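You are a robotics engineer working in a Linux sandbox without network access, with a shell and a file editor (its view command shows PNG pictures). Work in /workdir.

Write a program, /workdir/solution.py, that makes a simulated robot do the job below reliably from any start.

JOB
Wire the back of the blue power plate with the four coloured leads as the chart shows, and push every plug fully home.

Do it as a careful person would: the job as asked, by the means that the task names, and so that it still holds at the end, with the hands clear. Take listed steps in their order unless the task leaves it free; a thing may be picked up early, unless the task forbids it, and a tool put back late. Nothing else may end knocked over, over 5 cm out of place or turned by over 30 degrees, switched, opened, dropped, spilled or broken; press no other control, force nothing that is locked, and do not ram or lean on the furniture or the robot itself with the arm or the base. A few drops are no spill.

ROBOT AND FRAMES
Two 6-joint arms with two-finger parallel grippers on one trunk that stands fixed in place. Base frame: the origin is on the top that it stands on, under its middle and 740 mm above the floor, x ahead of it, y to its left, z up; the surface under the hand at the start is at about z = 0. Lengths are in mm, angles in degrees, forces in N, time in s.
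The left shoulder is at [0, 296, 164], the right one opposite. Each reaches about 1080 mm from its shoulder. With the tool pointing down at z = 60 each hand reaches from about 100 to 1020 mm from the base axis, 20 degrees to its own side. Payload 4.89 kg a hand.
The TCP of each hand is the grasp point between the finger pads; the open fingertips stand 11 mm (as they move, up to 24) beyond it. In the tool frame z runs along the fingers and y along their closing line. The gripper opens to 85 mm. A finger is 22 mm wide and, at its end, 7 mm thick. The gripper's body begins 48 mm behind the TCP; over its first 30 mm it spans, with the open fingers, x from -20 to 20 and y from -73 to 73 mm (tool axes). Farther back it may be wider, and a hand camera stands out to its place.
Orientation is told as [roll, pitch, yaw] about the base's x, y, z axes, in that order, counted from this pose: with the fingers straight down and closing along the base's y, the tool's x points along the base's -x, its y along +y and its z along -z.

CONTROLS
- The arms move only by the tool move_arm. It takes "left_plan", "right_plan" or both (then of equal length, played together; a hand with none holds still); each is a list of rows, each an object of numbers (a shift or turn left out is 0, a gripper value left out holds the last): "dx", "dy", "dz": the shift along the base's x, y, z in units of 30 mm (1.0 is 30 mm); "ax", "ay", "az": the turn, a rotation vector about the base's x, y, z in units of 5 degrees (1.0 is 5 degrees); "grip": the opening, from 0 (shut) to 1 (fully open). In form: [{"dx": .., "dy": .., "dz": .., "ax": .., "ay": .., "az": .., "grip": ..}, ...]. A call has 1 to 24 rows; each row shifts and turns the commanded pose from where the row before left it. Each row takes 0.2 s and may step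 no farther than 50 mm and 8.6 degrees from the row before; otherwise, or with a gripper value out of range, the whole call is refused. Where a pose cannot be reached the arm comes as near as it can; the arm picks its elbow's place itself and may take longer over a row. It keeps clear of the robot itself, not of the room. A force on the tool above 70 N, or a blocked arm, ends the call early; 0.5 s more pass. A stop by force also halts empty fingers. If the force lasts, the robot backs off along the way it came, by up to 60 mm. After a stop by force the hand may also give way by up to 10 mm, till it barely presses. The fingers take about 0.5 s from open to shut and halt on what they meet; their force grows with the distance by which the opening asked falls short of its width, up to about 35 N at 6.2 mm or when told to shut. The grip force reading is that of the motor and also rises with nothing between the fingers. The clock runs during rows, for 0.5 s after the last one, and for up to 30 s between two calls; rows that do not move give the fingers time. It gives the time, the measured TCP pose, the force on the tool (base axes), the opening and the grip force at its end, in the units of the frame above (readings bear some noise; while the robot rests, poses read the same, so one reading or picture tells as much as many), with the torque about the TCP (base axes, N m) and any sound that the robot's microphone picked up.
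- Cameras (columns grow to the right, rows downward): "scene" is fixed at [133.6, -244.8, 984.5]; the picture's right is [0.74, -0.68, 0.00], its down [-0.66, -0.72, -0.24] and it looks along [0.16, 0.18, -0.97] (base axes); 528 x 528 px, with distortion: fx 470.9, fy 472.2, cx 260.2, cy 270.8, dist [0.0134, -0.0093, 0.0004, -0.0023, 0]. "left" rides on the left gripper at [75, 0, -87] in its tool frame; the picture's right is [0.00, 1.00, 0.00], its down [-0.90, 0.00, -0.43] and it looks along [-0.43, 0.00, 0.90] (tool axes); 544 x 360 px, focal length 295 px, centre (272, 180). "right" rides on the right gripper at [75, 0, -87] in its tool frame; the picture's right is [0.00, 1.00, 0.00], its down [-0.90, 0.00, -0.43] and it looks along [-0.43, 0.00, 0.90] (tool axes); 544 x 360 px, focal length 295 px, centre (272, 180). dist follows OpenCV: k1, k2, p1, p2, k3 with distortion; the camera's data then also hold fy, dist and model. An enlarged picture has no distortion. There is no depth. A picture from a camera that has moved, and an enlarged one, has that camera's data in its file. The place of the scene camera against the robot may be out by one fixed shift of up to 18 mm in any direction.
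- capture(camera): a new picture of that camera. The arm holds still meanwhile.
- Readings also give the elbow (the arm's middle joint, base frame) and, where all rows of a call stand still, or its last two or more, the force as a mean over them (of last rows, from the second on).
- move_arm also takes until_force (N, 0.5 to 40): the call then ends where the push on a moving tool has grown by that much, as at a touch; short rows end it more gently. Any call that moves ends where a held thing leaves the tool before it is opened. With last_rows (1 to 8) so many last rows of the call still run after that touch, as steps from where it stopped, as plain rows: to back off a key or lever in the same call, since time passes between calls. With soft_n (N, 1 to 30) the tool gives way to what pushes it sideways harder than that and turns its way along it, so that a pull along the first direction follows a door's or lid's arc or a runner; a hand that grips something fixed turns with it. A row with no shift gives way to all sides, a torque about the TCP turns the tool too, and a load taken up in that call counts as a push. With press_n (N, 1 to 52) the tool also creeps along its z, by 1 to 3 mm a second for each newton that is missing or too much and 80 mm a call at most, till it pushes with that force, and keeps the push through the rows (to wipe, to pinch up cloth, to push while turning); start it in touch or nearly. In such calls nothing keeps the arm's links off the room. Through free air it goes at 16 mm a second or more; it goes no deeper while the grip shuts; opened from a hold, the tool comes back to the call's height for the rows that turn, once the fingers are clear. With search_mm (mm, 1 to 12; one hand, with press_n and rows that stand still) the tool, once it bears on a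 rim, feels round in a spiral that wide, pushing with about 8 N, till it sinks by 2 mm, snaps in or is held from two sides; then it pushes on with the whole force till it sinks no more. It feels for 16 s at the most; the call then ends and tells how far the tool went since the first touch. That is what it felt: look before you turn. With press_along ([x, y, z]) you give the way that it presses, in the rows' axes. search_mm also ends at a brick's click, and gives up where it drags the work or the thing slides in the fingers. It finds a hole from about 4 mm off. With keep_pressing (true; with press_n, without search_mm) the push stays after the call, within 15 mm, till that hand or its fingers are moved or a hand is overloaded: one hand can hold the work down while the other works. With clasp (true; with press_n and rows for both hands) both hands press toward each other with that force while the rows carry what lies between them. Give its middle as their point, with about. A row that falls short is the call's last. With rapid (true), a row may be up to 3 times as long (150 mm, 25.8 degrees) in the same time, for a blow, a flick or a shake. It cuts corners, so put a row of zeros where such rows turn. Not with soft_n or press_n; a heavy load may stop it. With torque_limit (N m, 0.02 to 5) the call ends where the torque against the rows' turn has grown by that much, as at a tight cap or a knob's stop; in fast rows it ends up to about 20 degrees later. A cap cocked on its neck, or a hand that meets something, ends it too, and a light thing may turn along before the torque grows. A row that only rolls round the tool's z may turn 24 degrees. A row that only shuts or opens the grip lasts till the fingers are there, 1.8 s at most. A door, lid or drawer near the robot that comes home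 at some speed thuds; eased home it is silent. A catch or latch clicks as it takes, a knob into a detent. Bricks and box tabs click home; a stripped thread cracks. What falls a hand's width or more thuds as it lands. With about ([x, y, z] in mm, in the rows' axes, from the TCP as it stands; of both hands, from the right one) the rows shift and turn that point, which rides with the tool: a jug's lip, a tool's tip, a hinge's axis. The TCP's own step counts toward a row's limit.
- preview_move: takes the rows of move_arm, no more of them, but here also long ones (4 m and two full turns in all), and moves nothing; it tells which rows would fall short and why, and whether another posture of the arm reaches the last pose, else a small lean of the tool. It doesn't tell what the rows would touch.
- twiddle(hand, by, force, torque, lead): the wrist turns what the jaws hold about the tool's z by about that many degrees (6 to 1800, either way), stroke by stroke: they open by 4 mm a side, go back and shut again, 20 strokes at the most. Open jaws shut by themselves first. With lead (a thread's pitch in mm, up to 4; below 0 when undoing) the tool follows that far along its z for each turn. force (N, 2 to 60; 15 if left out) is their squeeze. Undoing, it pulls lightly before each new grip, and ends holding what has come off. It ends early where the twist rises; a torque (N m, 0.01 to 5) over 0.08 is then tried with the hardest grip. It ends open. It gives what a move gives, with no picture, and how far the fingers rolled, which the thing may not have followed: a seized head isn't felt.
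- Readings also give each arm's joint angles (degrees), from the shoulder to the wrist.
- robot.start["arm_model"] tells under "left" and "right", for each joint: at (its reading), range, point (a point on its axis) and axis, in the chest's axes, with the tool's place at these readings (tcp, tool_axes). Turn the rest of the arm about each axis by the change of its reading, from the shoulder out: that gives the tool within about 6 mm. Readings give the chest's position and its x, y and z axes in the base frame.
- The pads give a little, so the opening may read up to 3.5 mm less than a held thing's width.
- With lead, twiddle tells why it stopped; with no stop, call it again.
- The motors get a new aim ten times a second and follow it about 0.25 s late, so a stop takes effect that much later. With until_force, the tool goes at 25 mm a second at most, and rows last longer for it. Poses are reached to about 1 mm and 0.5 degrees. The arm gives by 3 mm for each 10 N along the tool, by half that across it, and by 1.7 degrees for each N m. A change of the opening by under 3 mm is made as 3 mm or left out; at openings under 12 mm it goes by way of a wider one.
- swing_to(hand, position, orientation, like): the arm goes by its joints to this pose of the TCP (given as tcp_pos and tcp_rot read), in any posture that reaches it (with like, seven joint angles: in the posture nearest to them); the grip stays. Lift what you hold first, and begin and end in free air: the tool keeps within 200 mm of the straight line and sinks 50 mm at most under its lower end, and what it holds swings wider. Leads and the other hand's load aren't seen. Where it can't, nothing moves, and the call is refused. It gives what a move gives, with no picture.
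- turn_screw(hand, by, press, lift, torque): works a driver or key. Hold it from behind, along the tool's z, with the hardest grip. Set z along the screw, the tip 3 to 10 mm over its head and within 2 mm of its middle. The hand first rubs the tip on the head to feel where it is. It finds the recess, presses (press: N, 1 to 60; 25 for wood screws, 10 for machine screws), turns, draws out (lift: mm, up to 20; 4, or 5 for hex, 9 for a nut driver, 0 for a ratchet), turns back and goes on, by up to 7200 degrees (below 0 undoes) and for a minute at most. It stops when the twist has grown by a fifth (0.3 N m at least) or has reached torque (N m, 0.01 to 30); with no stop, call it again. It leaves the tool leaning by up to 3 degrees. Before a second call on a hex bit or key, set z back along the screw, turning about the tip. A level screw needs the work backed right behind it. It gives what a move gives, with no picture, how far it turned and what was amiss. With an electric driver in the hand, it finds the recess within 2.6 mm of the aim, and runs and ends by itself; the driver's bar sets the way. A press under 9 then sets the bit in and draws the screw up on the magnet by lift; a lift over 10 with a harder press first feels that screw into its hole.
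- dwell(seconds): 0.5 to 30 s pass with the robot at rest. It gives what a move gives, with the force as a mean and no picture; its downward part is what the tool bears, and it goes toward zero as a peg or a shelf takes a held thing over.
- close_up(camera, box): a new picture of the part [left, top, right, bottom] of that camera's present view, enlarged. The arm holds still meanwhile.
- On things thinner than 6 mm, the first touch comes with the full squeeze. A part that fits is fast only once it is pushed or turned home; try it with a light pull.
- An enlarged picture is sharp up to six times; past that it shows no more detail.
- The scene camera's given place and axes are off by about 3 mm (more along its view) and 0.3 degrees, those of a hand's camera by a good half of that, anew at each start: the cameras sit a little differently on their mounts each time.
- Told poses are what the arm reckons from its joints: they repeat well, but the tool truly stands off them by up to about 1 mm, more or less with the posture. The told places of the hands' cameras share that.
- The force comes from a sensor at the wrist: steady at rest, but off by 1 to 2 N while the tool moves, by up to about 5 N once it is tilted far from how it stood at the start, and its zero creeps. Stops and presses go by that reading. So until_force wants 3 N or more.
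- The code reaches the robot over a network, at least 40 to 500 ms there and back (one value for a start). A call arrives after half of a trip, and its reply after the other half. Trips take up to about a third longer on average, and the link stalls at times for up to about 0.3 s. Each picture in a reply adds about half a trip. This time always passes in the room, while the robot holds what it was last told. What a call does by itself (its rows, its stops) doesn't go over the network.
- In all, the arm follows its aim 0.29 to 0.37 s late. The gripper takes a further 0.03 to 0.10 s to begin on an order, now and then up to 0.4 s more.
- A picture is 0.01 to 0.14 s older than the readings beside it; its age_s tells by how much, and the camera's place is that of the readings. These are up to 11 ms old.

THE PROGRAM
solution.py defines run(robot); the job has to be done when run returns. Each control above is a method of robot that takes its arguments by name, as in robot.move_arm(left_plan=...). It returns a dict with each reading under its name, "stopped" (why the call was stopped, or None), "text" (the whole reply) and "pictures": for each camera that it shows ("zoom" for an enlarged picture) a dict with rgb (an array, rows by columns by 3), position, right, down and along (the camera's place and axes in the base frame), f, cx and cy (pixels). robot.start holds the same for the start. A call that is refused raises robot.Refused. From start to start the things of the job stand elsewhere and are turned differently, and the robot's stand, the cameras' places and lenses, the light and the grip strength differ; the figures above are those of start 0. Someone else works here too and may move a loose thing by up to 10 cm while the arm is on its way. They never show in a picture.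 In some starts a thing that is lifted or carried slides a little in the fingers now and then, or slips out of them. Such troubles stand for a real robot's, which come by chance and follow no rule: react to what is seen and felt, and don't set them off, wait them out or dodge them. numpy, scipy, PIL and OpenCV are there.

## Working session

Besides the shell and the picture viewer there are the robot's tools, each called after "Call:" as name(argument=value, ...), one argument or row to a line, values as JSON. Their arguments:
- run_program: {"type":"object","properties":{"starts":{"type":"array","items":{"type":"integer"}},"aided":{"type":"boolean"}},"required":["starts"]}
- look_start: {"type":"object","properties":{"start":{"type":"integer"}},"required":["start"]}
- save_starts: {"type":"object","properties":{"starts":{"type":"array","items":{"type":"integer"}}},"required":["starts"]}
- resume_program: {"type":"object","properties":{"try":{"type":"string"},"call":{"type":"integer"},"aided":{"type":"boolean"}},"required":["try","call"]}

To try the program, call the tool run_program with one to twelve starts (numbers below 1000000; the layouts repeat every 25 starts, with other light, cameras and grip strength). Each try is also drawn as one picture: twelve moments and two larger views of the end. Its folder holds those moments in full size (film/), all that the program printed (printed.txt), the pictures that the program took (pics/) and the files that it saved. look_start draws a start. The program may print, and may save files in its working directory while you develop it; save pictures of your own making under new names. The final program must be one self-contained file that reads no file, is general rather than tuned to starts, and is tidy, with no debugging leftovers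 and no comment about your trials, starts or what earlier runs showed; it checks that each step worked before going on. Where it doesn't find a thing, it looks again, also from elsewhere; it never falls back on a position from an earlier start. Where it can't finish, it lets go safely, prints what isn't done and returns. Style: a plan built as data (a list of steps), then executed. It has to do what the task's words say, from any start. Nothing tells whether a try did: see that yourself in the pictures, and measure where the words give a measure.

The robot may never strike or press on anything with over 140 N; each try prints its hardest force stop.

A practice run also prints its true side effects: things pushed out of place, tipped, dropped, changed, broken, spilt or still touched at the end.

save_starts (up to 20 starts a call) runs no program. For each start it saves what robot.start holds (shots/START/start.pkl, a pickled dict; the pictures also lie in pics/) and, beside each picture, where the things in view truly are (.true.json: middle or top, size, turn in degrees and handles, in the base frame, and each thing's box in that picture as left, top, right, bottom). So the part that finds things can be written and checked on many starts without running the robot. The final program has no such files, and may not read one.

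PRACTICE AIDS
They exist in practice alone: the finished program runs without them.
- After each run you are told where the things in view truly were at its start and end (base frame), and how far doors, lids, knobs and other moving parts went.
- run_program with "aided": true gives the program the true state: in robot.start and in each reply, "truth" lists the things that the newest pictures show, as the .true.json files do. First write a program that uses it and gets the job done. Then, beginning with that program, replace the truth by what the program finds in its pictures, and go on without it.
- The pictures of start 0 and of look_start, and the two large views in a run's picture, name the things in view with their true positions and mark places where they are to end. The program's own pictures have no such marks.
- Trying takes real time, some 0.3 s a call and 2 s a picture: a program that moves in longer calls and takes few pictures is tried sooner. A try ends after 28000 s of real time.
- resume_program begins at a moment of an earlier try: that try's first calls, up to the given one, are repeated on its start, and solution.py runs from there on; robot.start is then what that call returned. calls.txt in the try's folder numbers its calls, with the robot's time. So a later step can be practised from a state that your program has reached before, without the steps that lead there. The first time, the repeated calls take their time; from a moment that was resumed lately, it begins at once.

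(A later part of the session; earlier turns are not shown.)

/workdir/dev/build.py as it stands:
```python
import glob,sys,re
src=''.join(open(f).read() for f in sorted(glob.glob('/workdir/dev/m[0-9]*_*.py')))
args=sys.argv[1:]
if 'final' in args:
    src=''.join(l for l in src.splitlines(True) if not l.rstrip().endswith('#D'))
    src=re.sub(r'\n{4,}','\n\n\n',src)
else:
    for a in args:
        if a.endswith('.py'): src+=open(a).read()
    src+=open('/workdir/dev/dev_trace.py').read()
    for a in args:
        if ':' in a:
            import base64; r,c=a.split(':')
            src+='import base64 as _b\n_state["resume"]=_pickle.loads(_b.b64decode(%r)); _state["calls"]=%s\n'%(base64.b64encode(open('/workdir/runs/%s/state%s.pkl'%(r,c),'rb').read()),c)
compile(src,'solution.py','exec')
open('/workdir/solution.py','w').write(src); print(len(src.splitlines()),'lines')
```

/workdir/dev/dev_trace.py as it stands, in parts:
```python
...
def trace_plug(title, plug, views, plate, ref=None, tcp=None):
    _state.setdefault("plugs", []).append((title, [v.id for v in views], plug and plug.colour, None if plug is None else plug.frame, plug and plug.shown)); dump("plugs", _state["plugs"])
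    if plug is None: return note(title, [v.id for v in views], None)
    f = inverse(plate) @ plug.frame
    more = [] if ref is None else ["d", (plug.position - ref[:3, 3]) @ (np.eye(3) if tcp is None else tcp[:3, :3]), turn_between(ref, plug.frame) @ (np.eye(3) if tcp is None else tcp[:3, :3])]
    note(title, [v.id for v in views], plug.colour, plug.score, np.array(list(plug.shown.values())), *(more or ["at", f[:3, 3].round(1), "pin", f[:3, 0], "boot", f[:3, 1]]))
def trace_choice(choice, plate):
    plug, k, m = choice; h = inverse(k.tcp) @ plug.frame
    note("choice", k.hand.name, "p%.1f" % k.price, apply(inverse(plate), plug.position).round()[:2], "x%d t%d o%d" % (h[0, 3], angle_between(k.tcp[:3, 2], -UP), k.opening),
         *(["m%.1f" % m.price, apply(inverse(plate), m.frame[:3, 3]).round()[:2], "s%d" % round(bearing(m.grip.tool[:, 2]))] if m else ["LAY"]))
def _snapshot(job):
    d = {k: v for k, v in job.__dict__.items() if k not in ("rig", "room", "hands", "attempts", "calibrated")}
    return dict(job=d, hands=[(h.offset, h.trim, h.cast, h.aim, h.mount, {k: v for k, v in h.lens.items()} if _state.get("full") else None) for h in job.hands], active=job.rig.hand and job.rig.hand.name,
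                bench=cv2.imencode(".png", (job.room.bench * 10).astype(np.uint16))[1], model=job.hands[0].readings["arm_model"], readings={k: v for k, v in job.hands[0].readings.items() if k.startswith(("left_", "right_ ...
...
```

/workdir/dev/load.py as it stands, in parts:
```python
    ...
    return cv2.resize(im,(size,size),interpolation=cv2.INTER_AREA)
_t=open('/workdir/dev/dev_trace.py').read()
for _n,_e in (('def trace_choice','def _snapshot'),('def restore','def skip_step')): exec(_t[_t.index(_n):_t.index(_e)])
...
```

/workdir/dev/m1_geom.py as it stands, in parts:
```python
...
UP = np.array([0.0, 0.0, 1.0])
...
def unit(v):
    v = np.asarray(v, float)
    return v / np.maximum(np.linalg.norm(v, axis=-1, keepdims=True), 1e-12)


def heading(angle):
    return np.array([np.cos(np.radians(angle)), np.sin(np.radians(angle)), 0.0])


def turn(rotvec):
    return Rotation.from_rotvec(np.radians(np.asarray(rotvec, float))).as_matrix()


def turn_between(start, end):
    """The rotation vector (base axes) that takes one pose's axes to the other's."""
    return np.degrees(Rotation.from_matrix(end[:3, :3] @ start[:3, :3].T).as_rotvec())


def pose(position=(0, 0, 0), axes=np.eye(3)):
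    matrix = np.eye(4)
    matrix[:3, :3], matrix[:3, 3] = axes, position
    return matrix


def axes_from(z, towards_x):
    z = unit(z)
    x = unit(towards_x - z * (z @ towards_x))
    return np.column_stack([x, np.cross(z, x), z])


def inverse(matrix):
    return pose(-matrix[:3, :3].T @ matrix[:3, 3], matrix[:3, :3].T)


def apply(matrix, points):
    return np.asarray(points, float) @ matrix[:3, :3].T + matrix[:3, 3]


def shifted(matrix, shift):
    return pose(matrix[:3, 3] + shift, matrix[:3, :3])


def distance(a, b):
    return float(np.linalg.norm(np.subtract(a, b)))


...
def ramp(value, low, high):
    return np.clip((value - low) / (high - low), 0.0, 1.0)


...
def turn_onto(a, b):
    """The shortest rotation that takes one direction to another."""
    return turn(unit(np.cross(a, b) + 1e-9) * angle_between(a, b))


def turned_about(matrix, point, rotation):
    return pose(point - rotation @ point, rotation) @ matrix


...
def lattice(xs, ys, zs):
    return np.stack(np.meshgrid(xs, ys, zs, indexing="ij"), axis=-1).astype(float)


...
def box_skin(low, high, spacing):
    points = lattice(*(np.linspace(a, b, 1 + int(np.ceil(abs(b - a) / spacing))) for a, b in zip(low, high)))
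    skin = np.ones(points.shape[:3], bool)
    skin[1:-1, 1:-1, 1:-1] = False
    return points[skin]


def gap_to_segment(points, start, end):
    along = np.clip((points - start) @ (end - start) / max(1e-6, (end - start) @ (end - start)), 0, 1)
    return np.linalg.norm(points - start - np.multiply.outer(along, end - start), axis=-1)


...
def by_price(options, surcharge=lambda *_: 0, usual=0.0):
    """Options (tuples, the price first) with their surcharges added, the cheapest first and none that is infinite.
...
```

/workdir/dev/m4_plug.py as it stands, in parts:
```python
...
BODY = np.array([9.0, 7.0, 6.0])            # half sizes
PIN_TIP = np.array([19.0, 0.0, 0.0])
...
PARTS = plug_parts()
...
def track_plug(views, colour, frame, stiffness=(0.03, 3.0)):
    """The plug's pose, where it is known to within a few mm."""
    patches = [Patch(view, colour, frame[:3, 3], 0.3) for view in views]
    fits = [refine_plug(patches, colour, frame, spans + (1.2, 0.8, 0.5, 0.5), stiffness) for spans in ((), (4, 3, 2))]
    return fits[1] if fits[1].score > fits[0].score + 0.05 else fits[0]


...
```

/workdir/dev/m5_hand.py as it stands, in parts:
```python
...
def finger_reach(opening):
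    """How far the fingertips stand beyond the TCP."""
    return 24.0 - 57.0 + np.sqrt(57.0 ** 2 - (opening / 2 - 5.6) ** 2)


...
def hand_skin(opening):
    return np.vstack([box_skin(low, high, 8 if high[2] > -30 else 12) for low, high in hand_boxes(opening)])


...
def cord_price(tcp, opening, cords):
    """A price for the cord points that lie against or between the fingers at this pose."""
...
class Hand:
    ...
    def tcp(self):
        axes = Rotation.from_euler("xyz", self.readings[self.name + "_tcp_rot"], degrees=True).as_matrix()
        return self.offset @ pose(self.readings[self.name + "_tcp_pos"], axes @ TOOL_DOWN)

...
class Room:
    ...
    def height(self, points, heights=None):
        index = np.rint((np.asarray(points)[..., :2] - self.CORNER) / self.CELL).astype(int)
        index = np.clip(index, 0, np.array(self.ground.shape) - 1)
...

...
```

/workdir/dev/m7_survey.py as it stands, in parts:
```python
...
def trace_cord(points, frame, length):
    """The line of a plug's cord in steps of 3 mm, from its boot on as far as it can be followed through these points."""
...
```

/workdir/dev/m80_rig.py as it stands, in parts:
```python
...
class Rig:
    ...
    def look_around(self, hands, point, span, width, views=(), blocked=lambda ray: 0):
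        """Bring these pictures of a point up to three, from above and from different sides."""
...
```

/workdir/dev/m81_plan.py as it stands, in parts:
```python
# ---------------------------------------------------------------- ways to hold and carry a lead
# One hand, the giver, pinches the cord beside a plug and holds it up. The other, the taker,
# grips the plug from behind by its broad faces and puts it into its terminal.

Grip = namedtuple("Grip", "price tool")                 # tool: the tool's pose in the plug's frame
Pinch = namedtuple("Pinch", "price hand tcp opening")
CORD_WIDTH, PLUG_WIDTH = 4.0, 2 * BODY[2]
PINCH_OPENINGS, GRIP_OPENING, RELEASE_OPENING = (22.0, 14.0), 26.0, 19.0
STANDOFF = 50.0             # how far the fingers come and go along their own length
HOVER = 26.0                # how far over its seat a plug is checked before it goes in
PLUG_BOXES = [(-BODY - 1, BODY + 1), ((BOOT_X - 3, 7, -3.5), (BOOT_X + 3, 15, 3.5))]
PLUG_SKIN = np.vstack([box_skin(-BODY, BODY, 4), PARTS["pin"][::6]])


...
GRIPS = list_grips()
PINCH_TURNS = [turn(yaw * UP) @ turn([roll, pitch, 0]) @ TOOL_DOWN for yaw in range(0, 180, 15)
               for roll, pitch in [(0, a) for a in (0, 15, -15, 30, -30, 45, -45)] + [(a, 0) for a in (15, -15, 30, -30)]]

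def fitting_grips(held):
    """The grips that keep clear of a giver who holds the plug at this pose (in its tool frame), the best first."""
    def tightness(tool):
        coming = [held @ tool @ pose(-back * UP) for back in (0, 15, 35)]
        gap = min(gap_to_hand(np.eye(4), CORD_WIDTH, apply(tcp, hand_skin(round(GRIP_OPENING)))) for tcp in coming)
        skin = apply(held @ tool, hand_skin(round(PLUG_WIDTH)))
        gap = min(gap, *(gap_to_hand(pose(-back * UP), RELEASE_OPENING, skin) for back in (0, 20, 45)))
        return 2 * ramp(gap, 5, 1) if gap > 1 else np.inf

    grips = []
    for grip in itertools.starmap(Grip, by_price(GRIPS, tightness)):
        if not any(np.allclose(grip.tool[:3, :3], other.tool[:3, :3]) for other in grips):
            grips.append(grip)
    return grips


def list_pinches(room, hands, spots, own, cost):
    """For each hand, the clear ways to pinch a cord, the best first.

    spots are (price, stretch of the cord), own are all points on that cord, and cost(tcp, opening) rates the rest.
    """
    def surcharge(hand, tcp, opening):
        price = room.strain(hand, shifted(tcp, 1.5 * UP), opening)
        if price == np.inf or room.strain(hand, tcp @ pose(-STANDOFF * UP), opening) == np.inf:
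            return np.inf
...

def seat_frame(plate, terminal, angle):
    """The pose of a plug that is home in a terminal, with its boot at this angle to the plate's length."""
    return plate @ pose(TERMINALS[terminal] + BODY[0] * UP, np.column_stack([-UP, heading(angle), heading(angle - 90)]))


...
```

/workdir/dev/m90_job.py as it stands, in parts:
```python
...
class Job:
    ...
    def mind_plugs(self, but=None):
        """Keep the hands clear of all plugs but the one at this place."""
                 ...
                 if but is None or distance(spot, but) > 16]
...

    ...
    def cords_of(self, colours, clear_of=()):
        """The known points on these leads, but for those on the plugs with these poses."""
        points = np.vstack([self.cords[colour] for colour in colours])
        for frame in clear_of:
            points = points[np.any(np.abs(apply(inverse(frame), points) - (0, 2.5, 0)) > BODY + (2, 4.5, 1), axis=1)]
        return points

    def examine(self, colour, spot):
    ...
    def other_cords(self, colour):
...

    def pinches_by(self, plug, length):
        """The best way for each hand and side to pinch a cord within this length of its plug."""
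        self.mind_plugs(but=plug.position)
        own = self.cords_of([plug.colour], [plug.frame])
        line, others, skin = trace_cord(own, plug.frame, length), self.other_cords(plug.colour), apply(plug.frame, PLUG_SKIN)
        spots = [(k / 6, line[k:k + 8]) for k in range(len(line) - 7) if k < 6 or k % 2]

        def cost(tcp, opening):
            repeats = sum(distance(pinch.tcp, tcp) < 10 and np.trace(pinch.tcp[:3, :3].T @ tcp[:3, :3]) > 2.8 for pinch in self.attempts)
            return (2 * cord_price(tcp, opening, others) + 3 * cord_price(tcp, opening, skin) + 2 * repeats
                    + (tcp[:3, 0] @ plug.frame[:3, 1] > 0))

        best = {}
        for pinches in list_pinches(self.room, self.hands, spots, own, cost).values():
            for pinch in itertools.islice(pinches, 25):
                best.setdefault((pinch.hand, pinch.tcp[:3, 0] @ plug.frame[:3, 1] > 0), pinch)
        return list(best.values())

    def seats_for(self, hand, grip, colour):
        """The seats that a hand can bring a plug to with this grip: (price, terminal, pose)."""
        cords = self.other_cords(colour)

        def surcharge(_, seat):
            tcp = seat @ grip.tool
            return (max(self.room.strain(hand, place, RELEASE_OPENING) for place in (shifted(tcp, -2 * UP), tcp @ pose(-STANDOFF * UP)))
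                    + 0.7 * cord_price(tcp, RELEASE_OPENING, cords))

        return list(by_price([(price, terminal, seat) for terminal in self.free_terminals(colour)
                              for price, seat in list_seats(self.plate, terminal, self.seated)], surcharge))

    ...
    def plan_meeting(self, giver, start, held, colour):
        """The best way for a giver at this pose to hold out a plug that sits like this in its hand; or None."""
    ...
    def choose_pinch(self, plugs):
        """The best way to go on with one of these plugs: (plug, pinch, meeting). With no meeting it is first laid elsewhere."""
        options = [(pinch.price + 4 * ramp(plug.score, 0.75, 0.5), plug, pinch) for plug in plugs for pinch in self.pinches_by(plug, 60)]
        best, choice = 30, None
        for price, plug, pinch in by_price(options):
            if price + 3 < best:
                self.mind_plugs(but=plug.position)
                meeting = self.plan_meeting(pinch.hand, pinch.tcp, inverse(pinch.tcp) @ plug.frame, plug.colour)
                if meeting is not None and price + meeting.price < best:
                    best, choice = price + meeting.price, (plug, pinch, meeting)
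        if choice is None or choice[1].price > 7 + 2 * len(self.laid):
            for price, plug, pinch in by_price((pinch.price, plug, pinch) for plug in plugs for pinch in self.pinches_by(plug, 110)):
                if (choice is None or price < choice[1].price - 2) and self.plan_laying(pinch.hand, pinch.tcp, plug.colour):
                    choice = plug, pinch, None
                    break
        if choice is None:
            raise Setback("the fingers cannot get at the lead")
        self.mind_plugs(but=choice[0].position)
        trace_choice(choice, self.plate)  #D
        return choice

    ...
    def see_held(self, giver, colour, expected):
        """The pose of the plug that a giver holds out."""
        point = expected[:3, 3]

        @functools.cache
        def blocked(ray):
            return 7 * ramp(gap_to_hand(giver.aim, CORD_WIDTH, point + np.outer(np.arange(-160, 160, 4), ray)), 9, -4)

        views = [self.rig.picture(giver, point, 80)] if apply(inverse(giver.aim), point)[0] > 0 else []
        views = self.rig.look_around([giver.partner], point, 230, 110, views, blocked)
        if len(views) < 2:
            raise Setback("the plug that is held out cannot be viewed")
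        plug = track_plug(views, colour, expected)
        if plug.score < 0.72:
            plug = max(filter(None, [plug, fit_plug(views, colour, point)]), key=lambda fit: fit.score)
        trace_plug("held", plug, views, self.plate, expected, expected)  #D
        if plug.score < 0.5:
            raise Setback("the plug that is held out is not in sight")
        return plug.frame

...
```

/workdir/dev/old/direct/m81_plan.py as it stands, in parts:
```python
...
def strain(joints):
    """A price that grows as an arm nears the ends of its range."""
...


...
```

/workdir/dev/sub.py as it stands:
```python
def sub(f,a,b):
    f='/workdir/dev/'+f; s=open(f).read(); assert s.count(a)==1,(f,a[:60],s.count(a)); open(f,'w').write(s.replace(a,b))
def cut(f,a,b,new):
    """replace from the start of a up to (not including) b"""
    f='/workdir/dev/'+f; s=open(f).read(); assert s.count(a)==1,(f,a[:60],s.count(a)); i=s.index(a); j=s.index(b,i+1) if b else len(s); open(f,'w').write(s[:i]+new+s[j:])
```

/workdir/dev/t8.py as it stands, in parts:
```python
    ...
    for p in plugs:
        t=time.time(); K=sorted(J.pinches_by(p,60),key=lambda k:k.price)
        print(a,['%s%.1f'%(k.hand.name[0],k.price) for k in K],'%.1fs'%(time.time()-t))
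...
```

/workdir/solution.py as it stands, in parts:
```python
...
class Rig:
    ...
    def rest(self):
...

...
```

```bash
cd /workdir/dev; cat > e.py <<'E'
from sub import *
cut('m81_plan.py','PINCH_TURNS =','\n\ndef fitting_grips','')
sub('m81_plan.py','PLUG_SKIN = np.vstack([box_skin(-BODY, BODY, 4), PARTS["pin"][::6]])\n','PLUG_CORE = box_skin(1.5 - BODY, BODY - 1.5, 4)\nPIN_LINE = np.outer(np.linspace(11, 18, 8), (1, 0, 0))\n')
sub('m81_plan.py','Pinch = namedtuple("Pinch", "price hand tcp opening")\n','''Pinch = namedtuple("Pinch", "price hand tcp opening")
Stretch = namedtuple("Stretch", "price line shifts spared")     # a pin or piece of cord to pinch, and points not to touch
''')
sub('m81_plan.py','pinches the cord beside a plug and holds it up. The other, the taker,\n# grips','pinches a plug\'s pin, or the cord beside it, and holds the plug out.\n# The other, the taker, grips')
cut('m81_plan.py','def list_pinches','def seat_frame','''def pinch_poses(room, stretch):
    """Ways (price, tool pose, opening) to put the fingertips around a stretch, with the tool's x along it."""
    middle, along = stretch.line.mean(axis=0), unit(stretch.line[-1] - stretch.line[0])
    square = axes_from(along, -UP + 1e-6)[:, ::-1] * [1, -1, 1]
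    for roll, pitch, skew in itertools.product(range(-180, 180, 15), range(-60, 61, 15), (0, -15, 15)):
        axes = square @ turn([roll, 0, 0]) @ turn([0, pitch, 0]) @ turn(skew * UP)
        price = stretch.price + 6 * (1 + axes[2, 2]) + (pitch / 40) ** 2 + abs(skew) / 15
        for (opening, aside, extra), shift in itertools.product(PINCH_SETTINGS, stretch.shifts if axes[2, 2] < -0.6 else ()):
            tip = middle + axes @ (shift, aside, 5)
            tips = tip + lattice((-11, 0, 11), (-opening / 2 - 7, 0, opening / 2 + 7), [0]).reshape(-1, 3) @ axes.T
            tip = tip + axes[:, 2] * max(0, (room.height(tips) - tips[:, 2]).max()) / axes[2, 2]
            x, _, z = ((stretch.line - tip) @ axes).T
            hold = ramp(-z, 0.5, 4) @ (np.abs(x) < 11)
            if hold > 1.5:
                yield price + extra + 4 * ramp(hold, 5.5, 1.5), pose(tip - finger_reach(opening) * axes[:, 2], axes), opening


def list_pinches(room, hands, stretches, cost):
    """The best clear pinch of one of these stretches for each hand and side of its camera. cost(tcp, opening) rates the rest."""
    def surcharge(hand, tcp, opening, spared):
        price = cord_price(tcp, opening, spared) + cost(tcp, opening)
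        for place in (shifted(tcp, 1.5 * UP), tcp @ pose(-STANDOFF * UP)):
            price = price + room.strain(hand, place, opening) / 2 if price < 12 else np.inf
        if price < np.inf:
            skin = apply(shifted(tcp, 1.5 * UP), hand_skin(round(opening)))
            price += min(2, sum(np.any(skin[:, 2] < room.height(skin + 2 * heading(a))) for a in range(0, 360, 90)))
        return price

    ways, pinches = [(*way, stretch.spared) for stretch in stretches for way in pinch_poses(room, stretch)], []
    for hand, flip in itertools.product(hands, (0, 180)):
        flipped = pose(axes=turn(flip * UP))
        options = [(price + (flip == 0), hand, tcp @ flipped, *rest) for price, tcp, *rest in ways]
        pinches += [Pinch(*best[:4]) for best in itertools.islice(by_price(options, surcharge, 0.3), 1)]
    return pinches


''')
sub('m81_plan.py','PINCH_OPENINGS, GRIP_OPENING, RELEASE_OPENING = (22.0, 14.0), 26.0, 19.0\n','''GRIP_OPENING, RELEASE_OPENING = 26.0, 19.0
PINCH_SETTINGS = ((22.0, 0, 0), (14.0, 0, 0.8), (14.0, 2.5, 1.5), (14.0, -2.5, 1.5))     # opening, shift aside, price
''')
cut('m90_job.py','    def pinches_by','    def seats_for','''    def pinches_of(self, colour, stretches):
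        others = self.other_cords(colour)

        def cost(tcp, opening):
            repeats = sum(distance(pinch.tcp, tcp) < 10 and np.trace(pinch.tcp[:3, :3].T @ tcp[:3, :3]) > 2.7 for pinch in self.attempts)
            return 2 * cord_price(tcp, opening, others) + 2 * repeats

        return list_pinches(self.room, self.hands, stretches, cost)

    def pinches_by(self, plug, first, last):
        """The best ways to pinch a plug's pin or its cord, between these lengths from the plug."""
        self.mind_plugs(but=plug.position)
        own, core, pin = self.cords_of([plug.colour], [plug.frame]), apply(plug.frame, PLUG_CORE), apply(plug.frame, PIN_LINE)
        line = trace_cord(own, plug.frame, last)
        own = np.vstack([own, line[cdist(line, own).min(axis=1, initial=99) > 3]])
        stretches = [Stretch(0, pin, (7.2, 9, 5, 2), np.vstack([own, core]))]
        for k in range(first // 3, len(line) - 7, 2):
            piece = line[k:k + 8]
            bend = gap_to_segment(piece, piece[0], piece[-1]).max()
            stretches.append(Stretch(1.5 + k / 6 + bend / 2, piece, (0,), np.vstack([own[cdist(own, piece).min(axis=1) > 5], core, pin[::2]])))
        return self.pinches_of(plug.colour, stretches)

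''')
sub('m90_job.py','self.pinches_by(plug, 60)','self.pinches_by(plug, 3, 65)')
sub('m90_job.py','self.pinches_by(plug, 110)','self.pinches_by(plug, 3, 120)')
sub('m90_job.py','''        for frame in clear_of:
            points = points[np.any(np.abs(apply(inverse(frame), points) - (0, 2.5, 0)) > BODY + (2, 4.5, 1), axis=1)]
''','''        for frame in clear_of:
            local = apply(inverse(frame), points)
            points = points[np.any(np.abs(local - (0, 2.5, 0)) > BODY + (2, 4.5, 1), axis=1) & (gap_to_segment(local, 0 * PIN_TIP, PIN_TIP) > 2.5)]
''')
sub('m90_job.py','''        views = self.rig.look_around([giver.partner], point, 230, 110, views, blocked)
''','''        if views and np.abs(apply(inverse(giver.aim) @ expected, PIN_LINE[4])[:2]).max() < 11:
            plug = track_plug(views, colour, expected, (0.5, 100.0))
            trace_plug("by pin", plug, views, self.plate, expected, expected)  #D
            if plug.score > 0.6 and distance(plug.position, point) < 3 and np.linalg.norm(turn_between(expected, plug.frame)) < 10:
                return expected
        views = self.rig.look_around([giver.partner], point, 230, 110, views, blocked)
''')
sub('m90_job.py','''                meeting = self.plan_meeting(pinch.hand, pinch.tcp, inverse(pinch.tcp) @ plug.frame, plug.colour)''','''                meeting = self.plan_meeting(pinch.hand, pinch.tcp, once_pinched(inverse(pinch.tcp) @ plug.frame), plug.colour)''')
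sub('m81_plan.py','def seat_frame','''def held_by_pin(held):
    return bool(np.all(np.abs(apply(held, PIN_LINE[-2]) - 12 * UP) < (11, 4, 12)))


def once_pinched(held):
    """How a plug at this pose in the tool frame sits once the fingers have shut: a pin comes to lie flat between them."""
    if not held_by_pin(held):
        return held
    middle = apply(held, PIN_LINE.mean(axis=0))
    return shifted(turned_about(held, middle, turn_onto(held[:3, 0], held[:3, 0] * [1, 0, 1])), middle * [0, -1, 0])


def seat_frame''')
sub('m90_job.py','np.abs(apply(inverse(giver.aim) @ expected, PIN_LINE[4])[:2]).max() < 11','held_by_pin(inverse(giver.aim) @ expected)')
sub('t8.py','J.pinches_by(p,60)','J.pinches_by(p,3,65)')
sub('dev_trace.py','"x%d t%d o%d" % (h[0, 3],','"%s%d t%d o%d" % ("PIN" if held_by_pin(h) else "cord", h[0, 3],')
E
python3 e.py; python3 t8.py 015_start0:36:24,27 015_start0:184:75 015_start0:464:175 015_start17:573:227,230 015_start17:540:214 015_start17:185:91 plan
```

```text
015_start0:36:24,27 ['l5.4', 'r6.3', 'l6.4', 'r7.9'] 2.0s
choice left p5.4 [  27. -159.] PIN23 t14 o22 LAY
015_start0:36:24,27 ['r1.5', 'l2.4', 'r2.5', 'l4.1'] 0.6s
choice right p1.5 [211. -69.] PIN21 t15 o14 LAY
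choice right p1.5 [211. -69.] PIN21 t15 o14 m3.9 [100. -55.] s15
choose 4.0s
015_start0:184:75 ['l0.0', 'r0.0', 'l1.7', 'r1.7'] 0.3s
choice left p0.0 [161.  42.] PIN21 t2 o22 LAY
choice right p0.0 [161.  42.] PIN21 t2 o22 m4.5 [100. -55.] s0
choose 1.8s
015_start0:464:175 ['l0.5', 'r0.5', 'l1.5', 'r1.5'] 0.4s
choice left p0.5 [106.  81.] PIN21 t15 o22 LAY
choice left p0.5 [106.  81.] PIN21 t15 o22 m5.2 [ -0. 110.] s0
choose 3.3s
015_start17:573:227,230 ['r13.0', 'r14.0'] 0.5s
choice right p13.0 [-111.   80.] cord13 t30 o14 LAY
015_start17:573:227,230 [] 0.9s
choice right p13.0 [-111.   80.] cord13 t30 o14 LAY
choose 4.8s
015_start17:540:214 ['r1.2', 'r1.4', 'l6.4', 'l7.3'] 0.9s
choice right p1.2 [ 27. 117.] PIN23 t1 o22 LAY
choice left p7.3 [ 27. 117.] cord-32 t31 o22 m3.6 [  0. 110.] s-15
choose 3.1s
015_start17:185:91 ['r2.2', 'r3.2'] 1.4s
choice right p2.2 [116. -30.] PIN22 t0 o22 LAY
choice right p2.2 [116. -30.] PIN22 t0 o22 LAY
choose 4.9s
```

View /workdir/v/a.png

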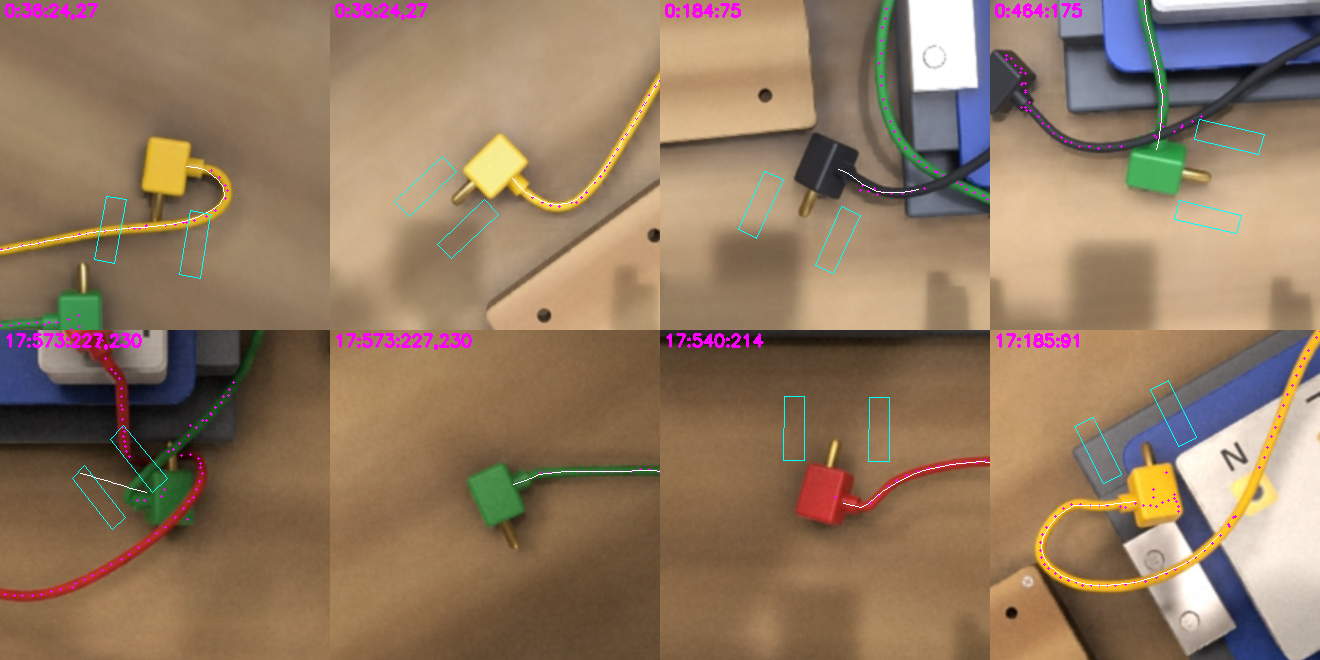

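```bash
cd /workdir/dev; sed -i 's/active=job.rig.hand and job.rig.hand.name,//; /if h.name == d\["active"\]/d' dev_trace.py; grep -n "rig.hand\b\|posture\|rig.rest()" m*.py dev_trace.py; python3 build.py; python3 -m pyflakes ../solution.py 2>&1 | head
```

```text
m2_arm.py:5:    """One arm in its elbow-up posture, measured from the robot's own arm model."""
m5_hand.py:244:        """By how much (mm or degrees) a posture keeps each of its limits. berth is the gap due to the other hand."""
2001 lines
python3.13: No module named pyflakes
```

Call:
run_program(
  starts=[0,1,4,5],
)

```text
start 0: the program ran to its end; ended at 1438 s after 695 calls; force stops 0; side effects: none; picture: runs/017_start0/film.png
truly, at the start (base frame, mm): red lead middle [398.0, 97.0, 21.0]; red plug middle [449.0, 59.0, 6.0], turned 16.0 degrees; red plug middle [392.0, 153.0, 6.0], turned 3.0 degrees; green lead middle [390.0, -192.0, 19.0]; green plug middle [269.0, -142.0, 6.0], turned 120.0 degrees; green plug middle [498.0, -106.0, 6.0], turned -138.0 degrees; yellow lead middle [283.0, -207.0, 5.0]; yellow plug middle [317.0, -323.0, 6.0], turned 31.0 degrees; yellow plug middle [219.0, -138.0, 6.0], turned 122.0 degrees; black lead middle [469.0, -302.0, 3.0]; black plug middle [484.0, -166.0, 6.0], turned 1.0 degrees; black plug middle [429.0, -432.0, 7.0], turned 162.0 degrees; wiring chart middle [651.0, -77.0, 133.0], turned -85.0 degrees; clamped power plate middle [371.0, -103.0, 25.0], turned -87.0 degrees; light bulb middle [444.0, 284.0, 41.0], turned -84.0 degrees
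truly, at the end (base frame, mm): red lead middle [395.0, -46.0, 44.0]; red plug middle [399.0, -14.0, 56.0], turned -102.0 degrees; red plug middle [390.0, -90.0, 54.0], turned -44.0 degrees; green lead middle [405.0, -132.0, 55.0]; green plug middle [367.0, -16.0, 54.0], turned -132.0 degrees; green plug middle [395.0, -174.0, 54.0], turned -102.0 degrees; yellow lead middle [324.0, -126.0, 65.0]; yellow plug middle [358.0, -160.0, 54.0], turned 113.0 degrees; yellow plug middle [352.0, -93.0, 55.0], turned 149.0 degrees; black lead middle [340.0, -116.0, 92.0]; black plug middle [360.0, -193.0, 54.0], turned 137.0 degrees; black plug middle [334.0, -18.0, 54.0], turned 108.0 degrees; fuse board leaflet middle [575.0, 664.0, 133.0], turned -84.0 degrees

start 1: the program ran to its end; ended at 1150 s after 618 calls; force stops 0; side effects: none; picture: runs/017_start1/film.png
truly, at the start (base frame, mm): red lead middle [448.0, 136.0, 3.0]; red plug middle [458.0, 278.0, 6.0], turned 88.0 degrees; red plug middle [493.0, 23.0, 6.0], turned -30.0 degrees; green lead middle [390.0, 128.0, 31.0]; green plug middle [426.0, 193.0, 7.0], turned 139.0 degrees; green plug middle [440.0, 57.0, 6.0], turned -99.0 degrees; yellow lead middle [415.0, -275.0, 16.0]; yellow plug middle [389.0, -323.0, 6.0], turned -89.0 degrees; yellow plug middle [510.0, -285.0, 6.0], turned -39.0 degrees; black lead middle [410.0, -155.0, 12.0]; black plug middle [383.0, -283.0, 6.0], turned -58.0 degrees; black plug middle [512.0, -25.0, 6.0], turned -166.0 degrees; wiring chart middle [631.0, 48.0, 133.0], turned -81.0 degrees; light bulb middle [404.0, 393.0, 41.0], turned -80.0 degrees; clamped power plate middle [349.0, 3.0, 25.0], turned -80.0 degrees; shade ring middle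 [311.0, 341.0, 8.0], turned -80.0 degrees
truly, at the end (base frame, mm): red lead middle [370.0, 51.0, 66.0]; red plug middle [365.0, 19.0, 55.0], turned -36.0 degrees; red plug middle [367.0, 95.0, 54.0], turned -95.0 degrees; green lead middle [374.0, 33.0, 61.0]; green plug middle [335.0, 90.0, 56.0], turned -44.0 degrees; green plug middle [380.0, -65.0, 55.0], turned -140.0 degrees; yellow lead middle [346.0, -22.0, 56.0]; yellow plug middle [342.0, -55.0, 54.0], turned 81.0 degrees; yellow plug middle [329.0, 11.0, 54.0], turned 160.0 degrees; black lead middle [352.0, -30.0, 53.0]; black plug middle [348.0, -87.0, 54.0], turned 159.0 degrees; black plug middle [302.0, 84.0, 54.0], turned 100.0 degrees; light bulb middle [404.0, 393.0, 41.0], turned -80.0 degrees

start 4: the program ran to its end; ended at 1539 s after 778 calls; force stops 0; side effects: none; picture: runs/017_start4/film.png
truly, at the start (base frame, mm): red lead middle [483.0, 107.0, 3.0]; red plug middle [506.0, 237.0, 6.0], turned 173.0 degrees; red plug middle [496.0, 1.0, 6.0], turned -87.0 degrees; green lead middle [247.0, 125.0, 9.0]; green plug middle [194.0, 21.0, 6.0], turned -82.0 degrees; green plug middle [261.0, 65.0, 6.0], turned 41.0 degrees; yellow lead middle [308.0, -279.0, 14.0]; yellow plug middle [297.0, -230.0, 6.0], turned 31.0 degrees; yellow plug middle [342.0, -247.0, 6.0], turned -10.0 degrees; black lead middle [250.0, -251.0, 8.0]; black plug middle [279.0, -209.0, 8.0], turned 157.0 degrees; black plug middle [245.0, -139.0, 6.0], turned -111.0 degrees; wiring chart middle [658.0, -33.0, 133.0], turned -82.0 degrees; clamped power plate middle [390.0, -91.0, 25.0], turned -85.0 degrees; light bulb middle [450.0, 306.0, 41.0], turned -84.0 degrees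; shade ring middle [354.0, 260.0, 8.0], turned -84.0 degrees
truly, at the end (base frame, mm): red lead middle [418.0, 20.0, 39.0]; red plug middle [408.0, -78.0, 54.0], turned -69.0 degrees; red plug middle [438.0, 80.0, 8.0], turned -32.0 degrees; green lead middle [455.0, -43.0, 51.0]; green plug middle [415.0, -162.0, 54.0], turned -85.0 degrees; green plug middle [383.0, -3.0, 54.0], turned -25.0 degrees; yellow lead middle [354.0, -150.0, 51.0]; yellow plug middle [378.0, -149.0, 55.0], turned 66.0 degrees; yellow plug middle [371.0, -83.0, 54.0], turned 154.0 degrees; black lead middle [289.0, -215.0, 16.0]; black plug middle [323.0, -217.0, 6.0], turned 41.0 degrees; black plug middle [381.0, -182.0, 54.0], turned 139.0 degrees; fuse board leaflet middle [578.0, 687.0, 133.0], turned -84.0 degrees
Not done: connect black plug 2 (no loose black plug is in sight).
Not done: connect red plug 1 (the fingers did not close on the cord).
Not done: connect red plug 2 (the fingers did not close on the cord).

start 5: the program ran to its end; ended at 2403 s after 1139 calls; force stops 0; side effects: none; picture: runs/017_start5/film.png
truly, at the start (base frame, mm): red lead middle [236.0, 131.0, 14.0]; red plug middle [261.0, 201.0, 6.0], turned -125.0 degrees; red plug middle [265.0, 161.0, 6.0], turned -31.0 degrees; green lead middle [306.0, 138.0, 24.0]; green plug middle [355.0, 190.0, 7.0], turned 70.0 degrees; green plug middle [230.0, 174.0, 6.0], turned 70.0 degrees; yellow lead middle [269.0, -290.0, 7.0]; yellow plug middle [277.0, -240.0, 6.0], turned -139.0 degrees; yellow plug middle [276.0, -282.0, 6.0], turned 74.0 degrees; black lead middle [154.0, -183.0, 3.0]; black plug middle [178.0, -289.0, 7.0], turned -169.0 degrees; wiring chart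 middle [629.0, -46.0, 133.0], turned -82.0 degrees; clamped power plate middle [343.0, -85.0, 25.0], turned -82.0 degrees; light bulb middle [410.0, 303.0, 41.0], turned -82.0 degrees; shade ring middle [316.0, 254.0, 8.0], turned -82.0 degrees
truly, at the end (base frame, mm): red lead middle [341.0, -54.0, 72.0]; red plug middle [311.0, 11.0, 59.0], turned -50.0 degrees; red plug middle [337.0, -31.0, 40.0], turned 33.0 degrees; green lead middle [392.0, -75.0, 61.0]; green plug middle [332.0, 1.0, 54.0], turned -142.0 degrees; green plug middle [372.0, -154.0, 54.0], turned -83.0 degrees; yellow lead middle [312.0, -90.0, 49.0]; yellow plug middle [323.0, -76.0, 55.0], turned 158.0 degrees; yellow plug middle [334.0, -143.0, 54.0], turned 113.0 degrees; black lead middle [308.0, -201.0, 25.0]; black plug middle [339.0, -175.0, 54.0], turned 145.0 degrees; black plug middle [267.0, -105.0, 9.0], turned 55.0 degrees; fuse board leaflet middle [527.0, 687.0, 133.0], turned -82.0 degrees
Not done: connect yellow plug 1 (the other hand is in the way).
Not done: connect black plug 1 (the other hand is in the way).
Not done: connect black plug 2 (no loose black plug is in sight).
Not done: connect red plug 1 (the other hand is in the way).
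Not done: connect red plug 2 (the other hand is in the way).
```

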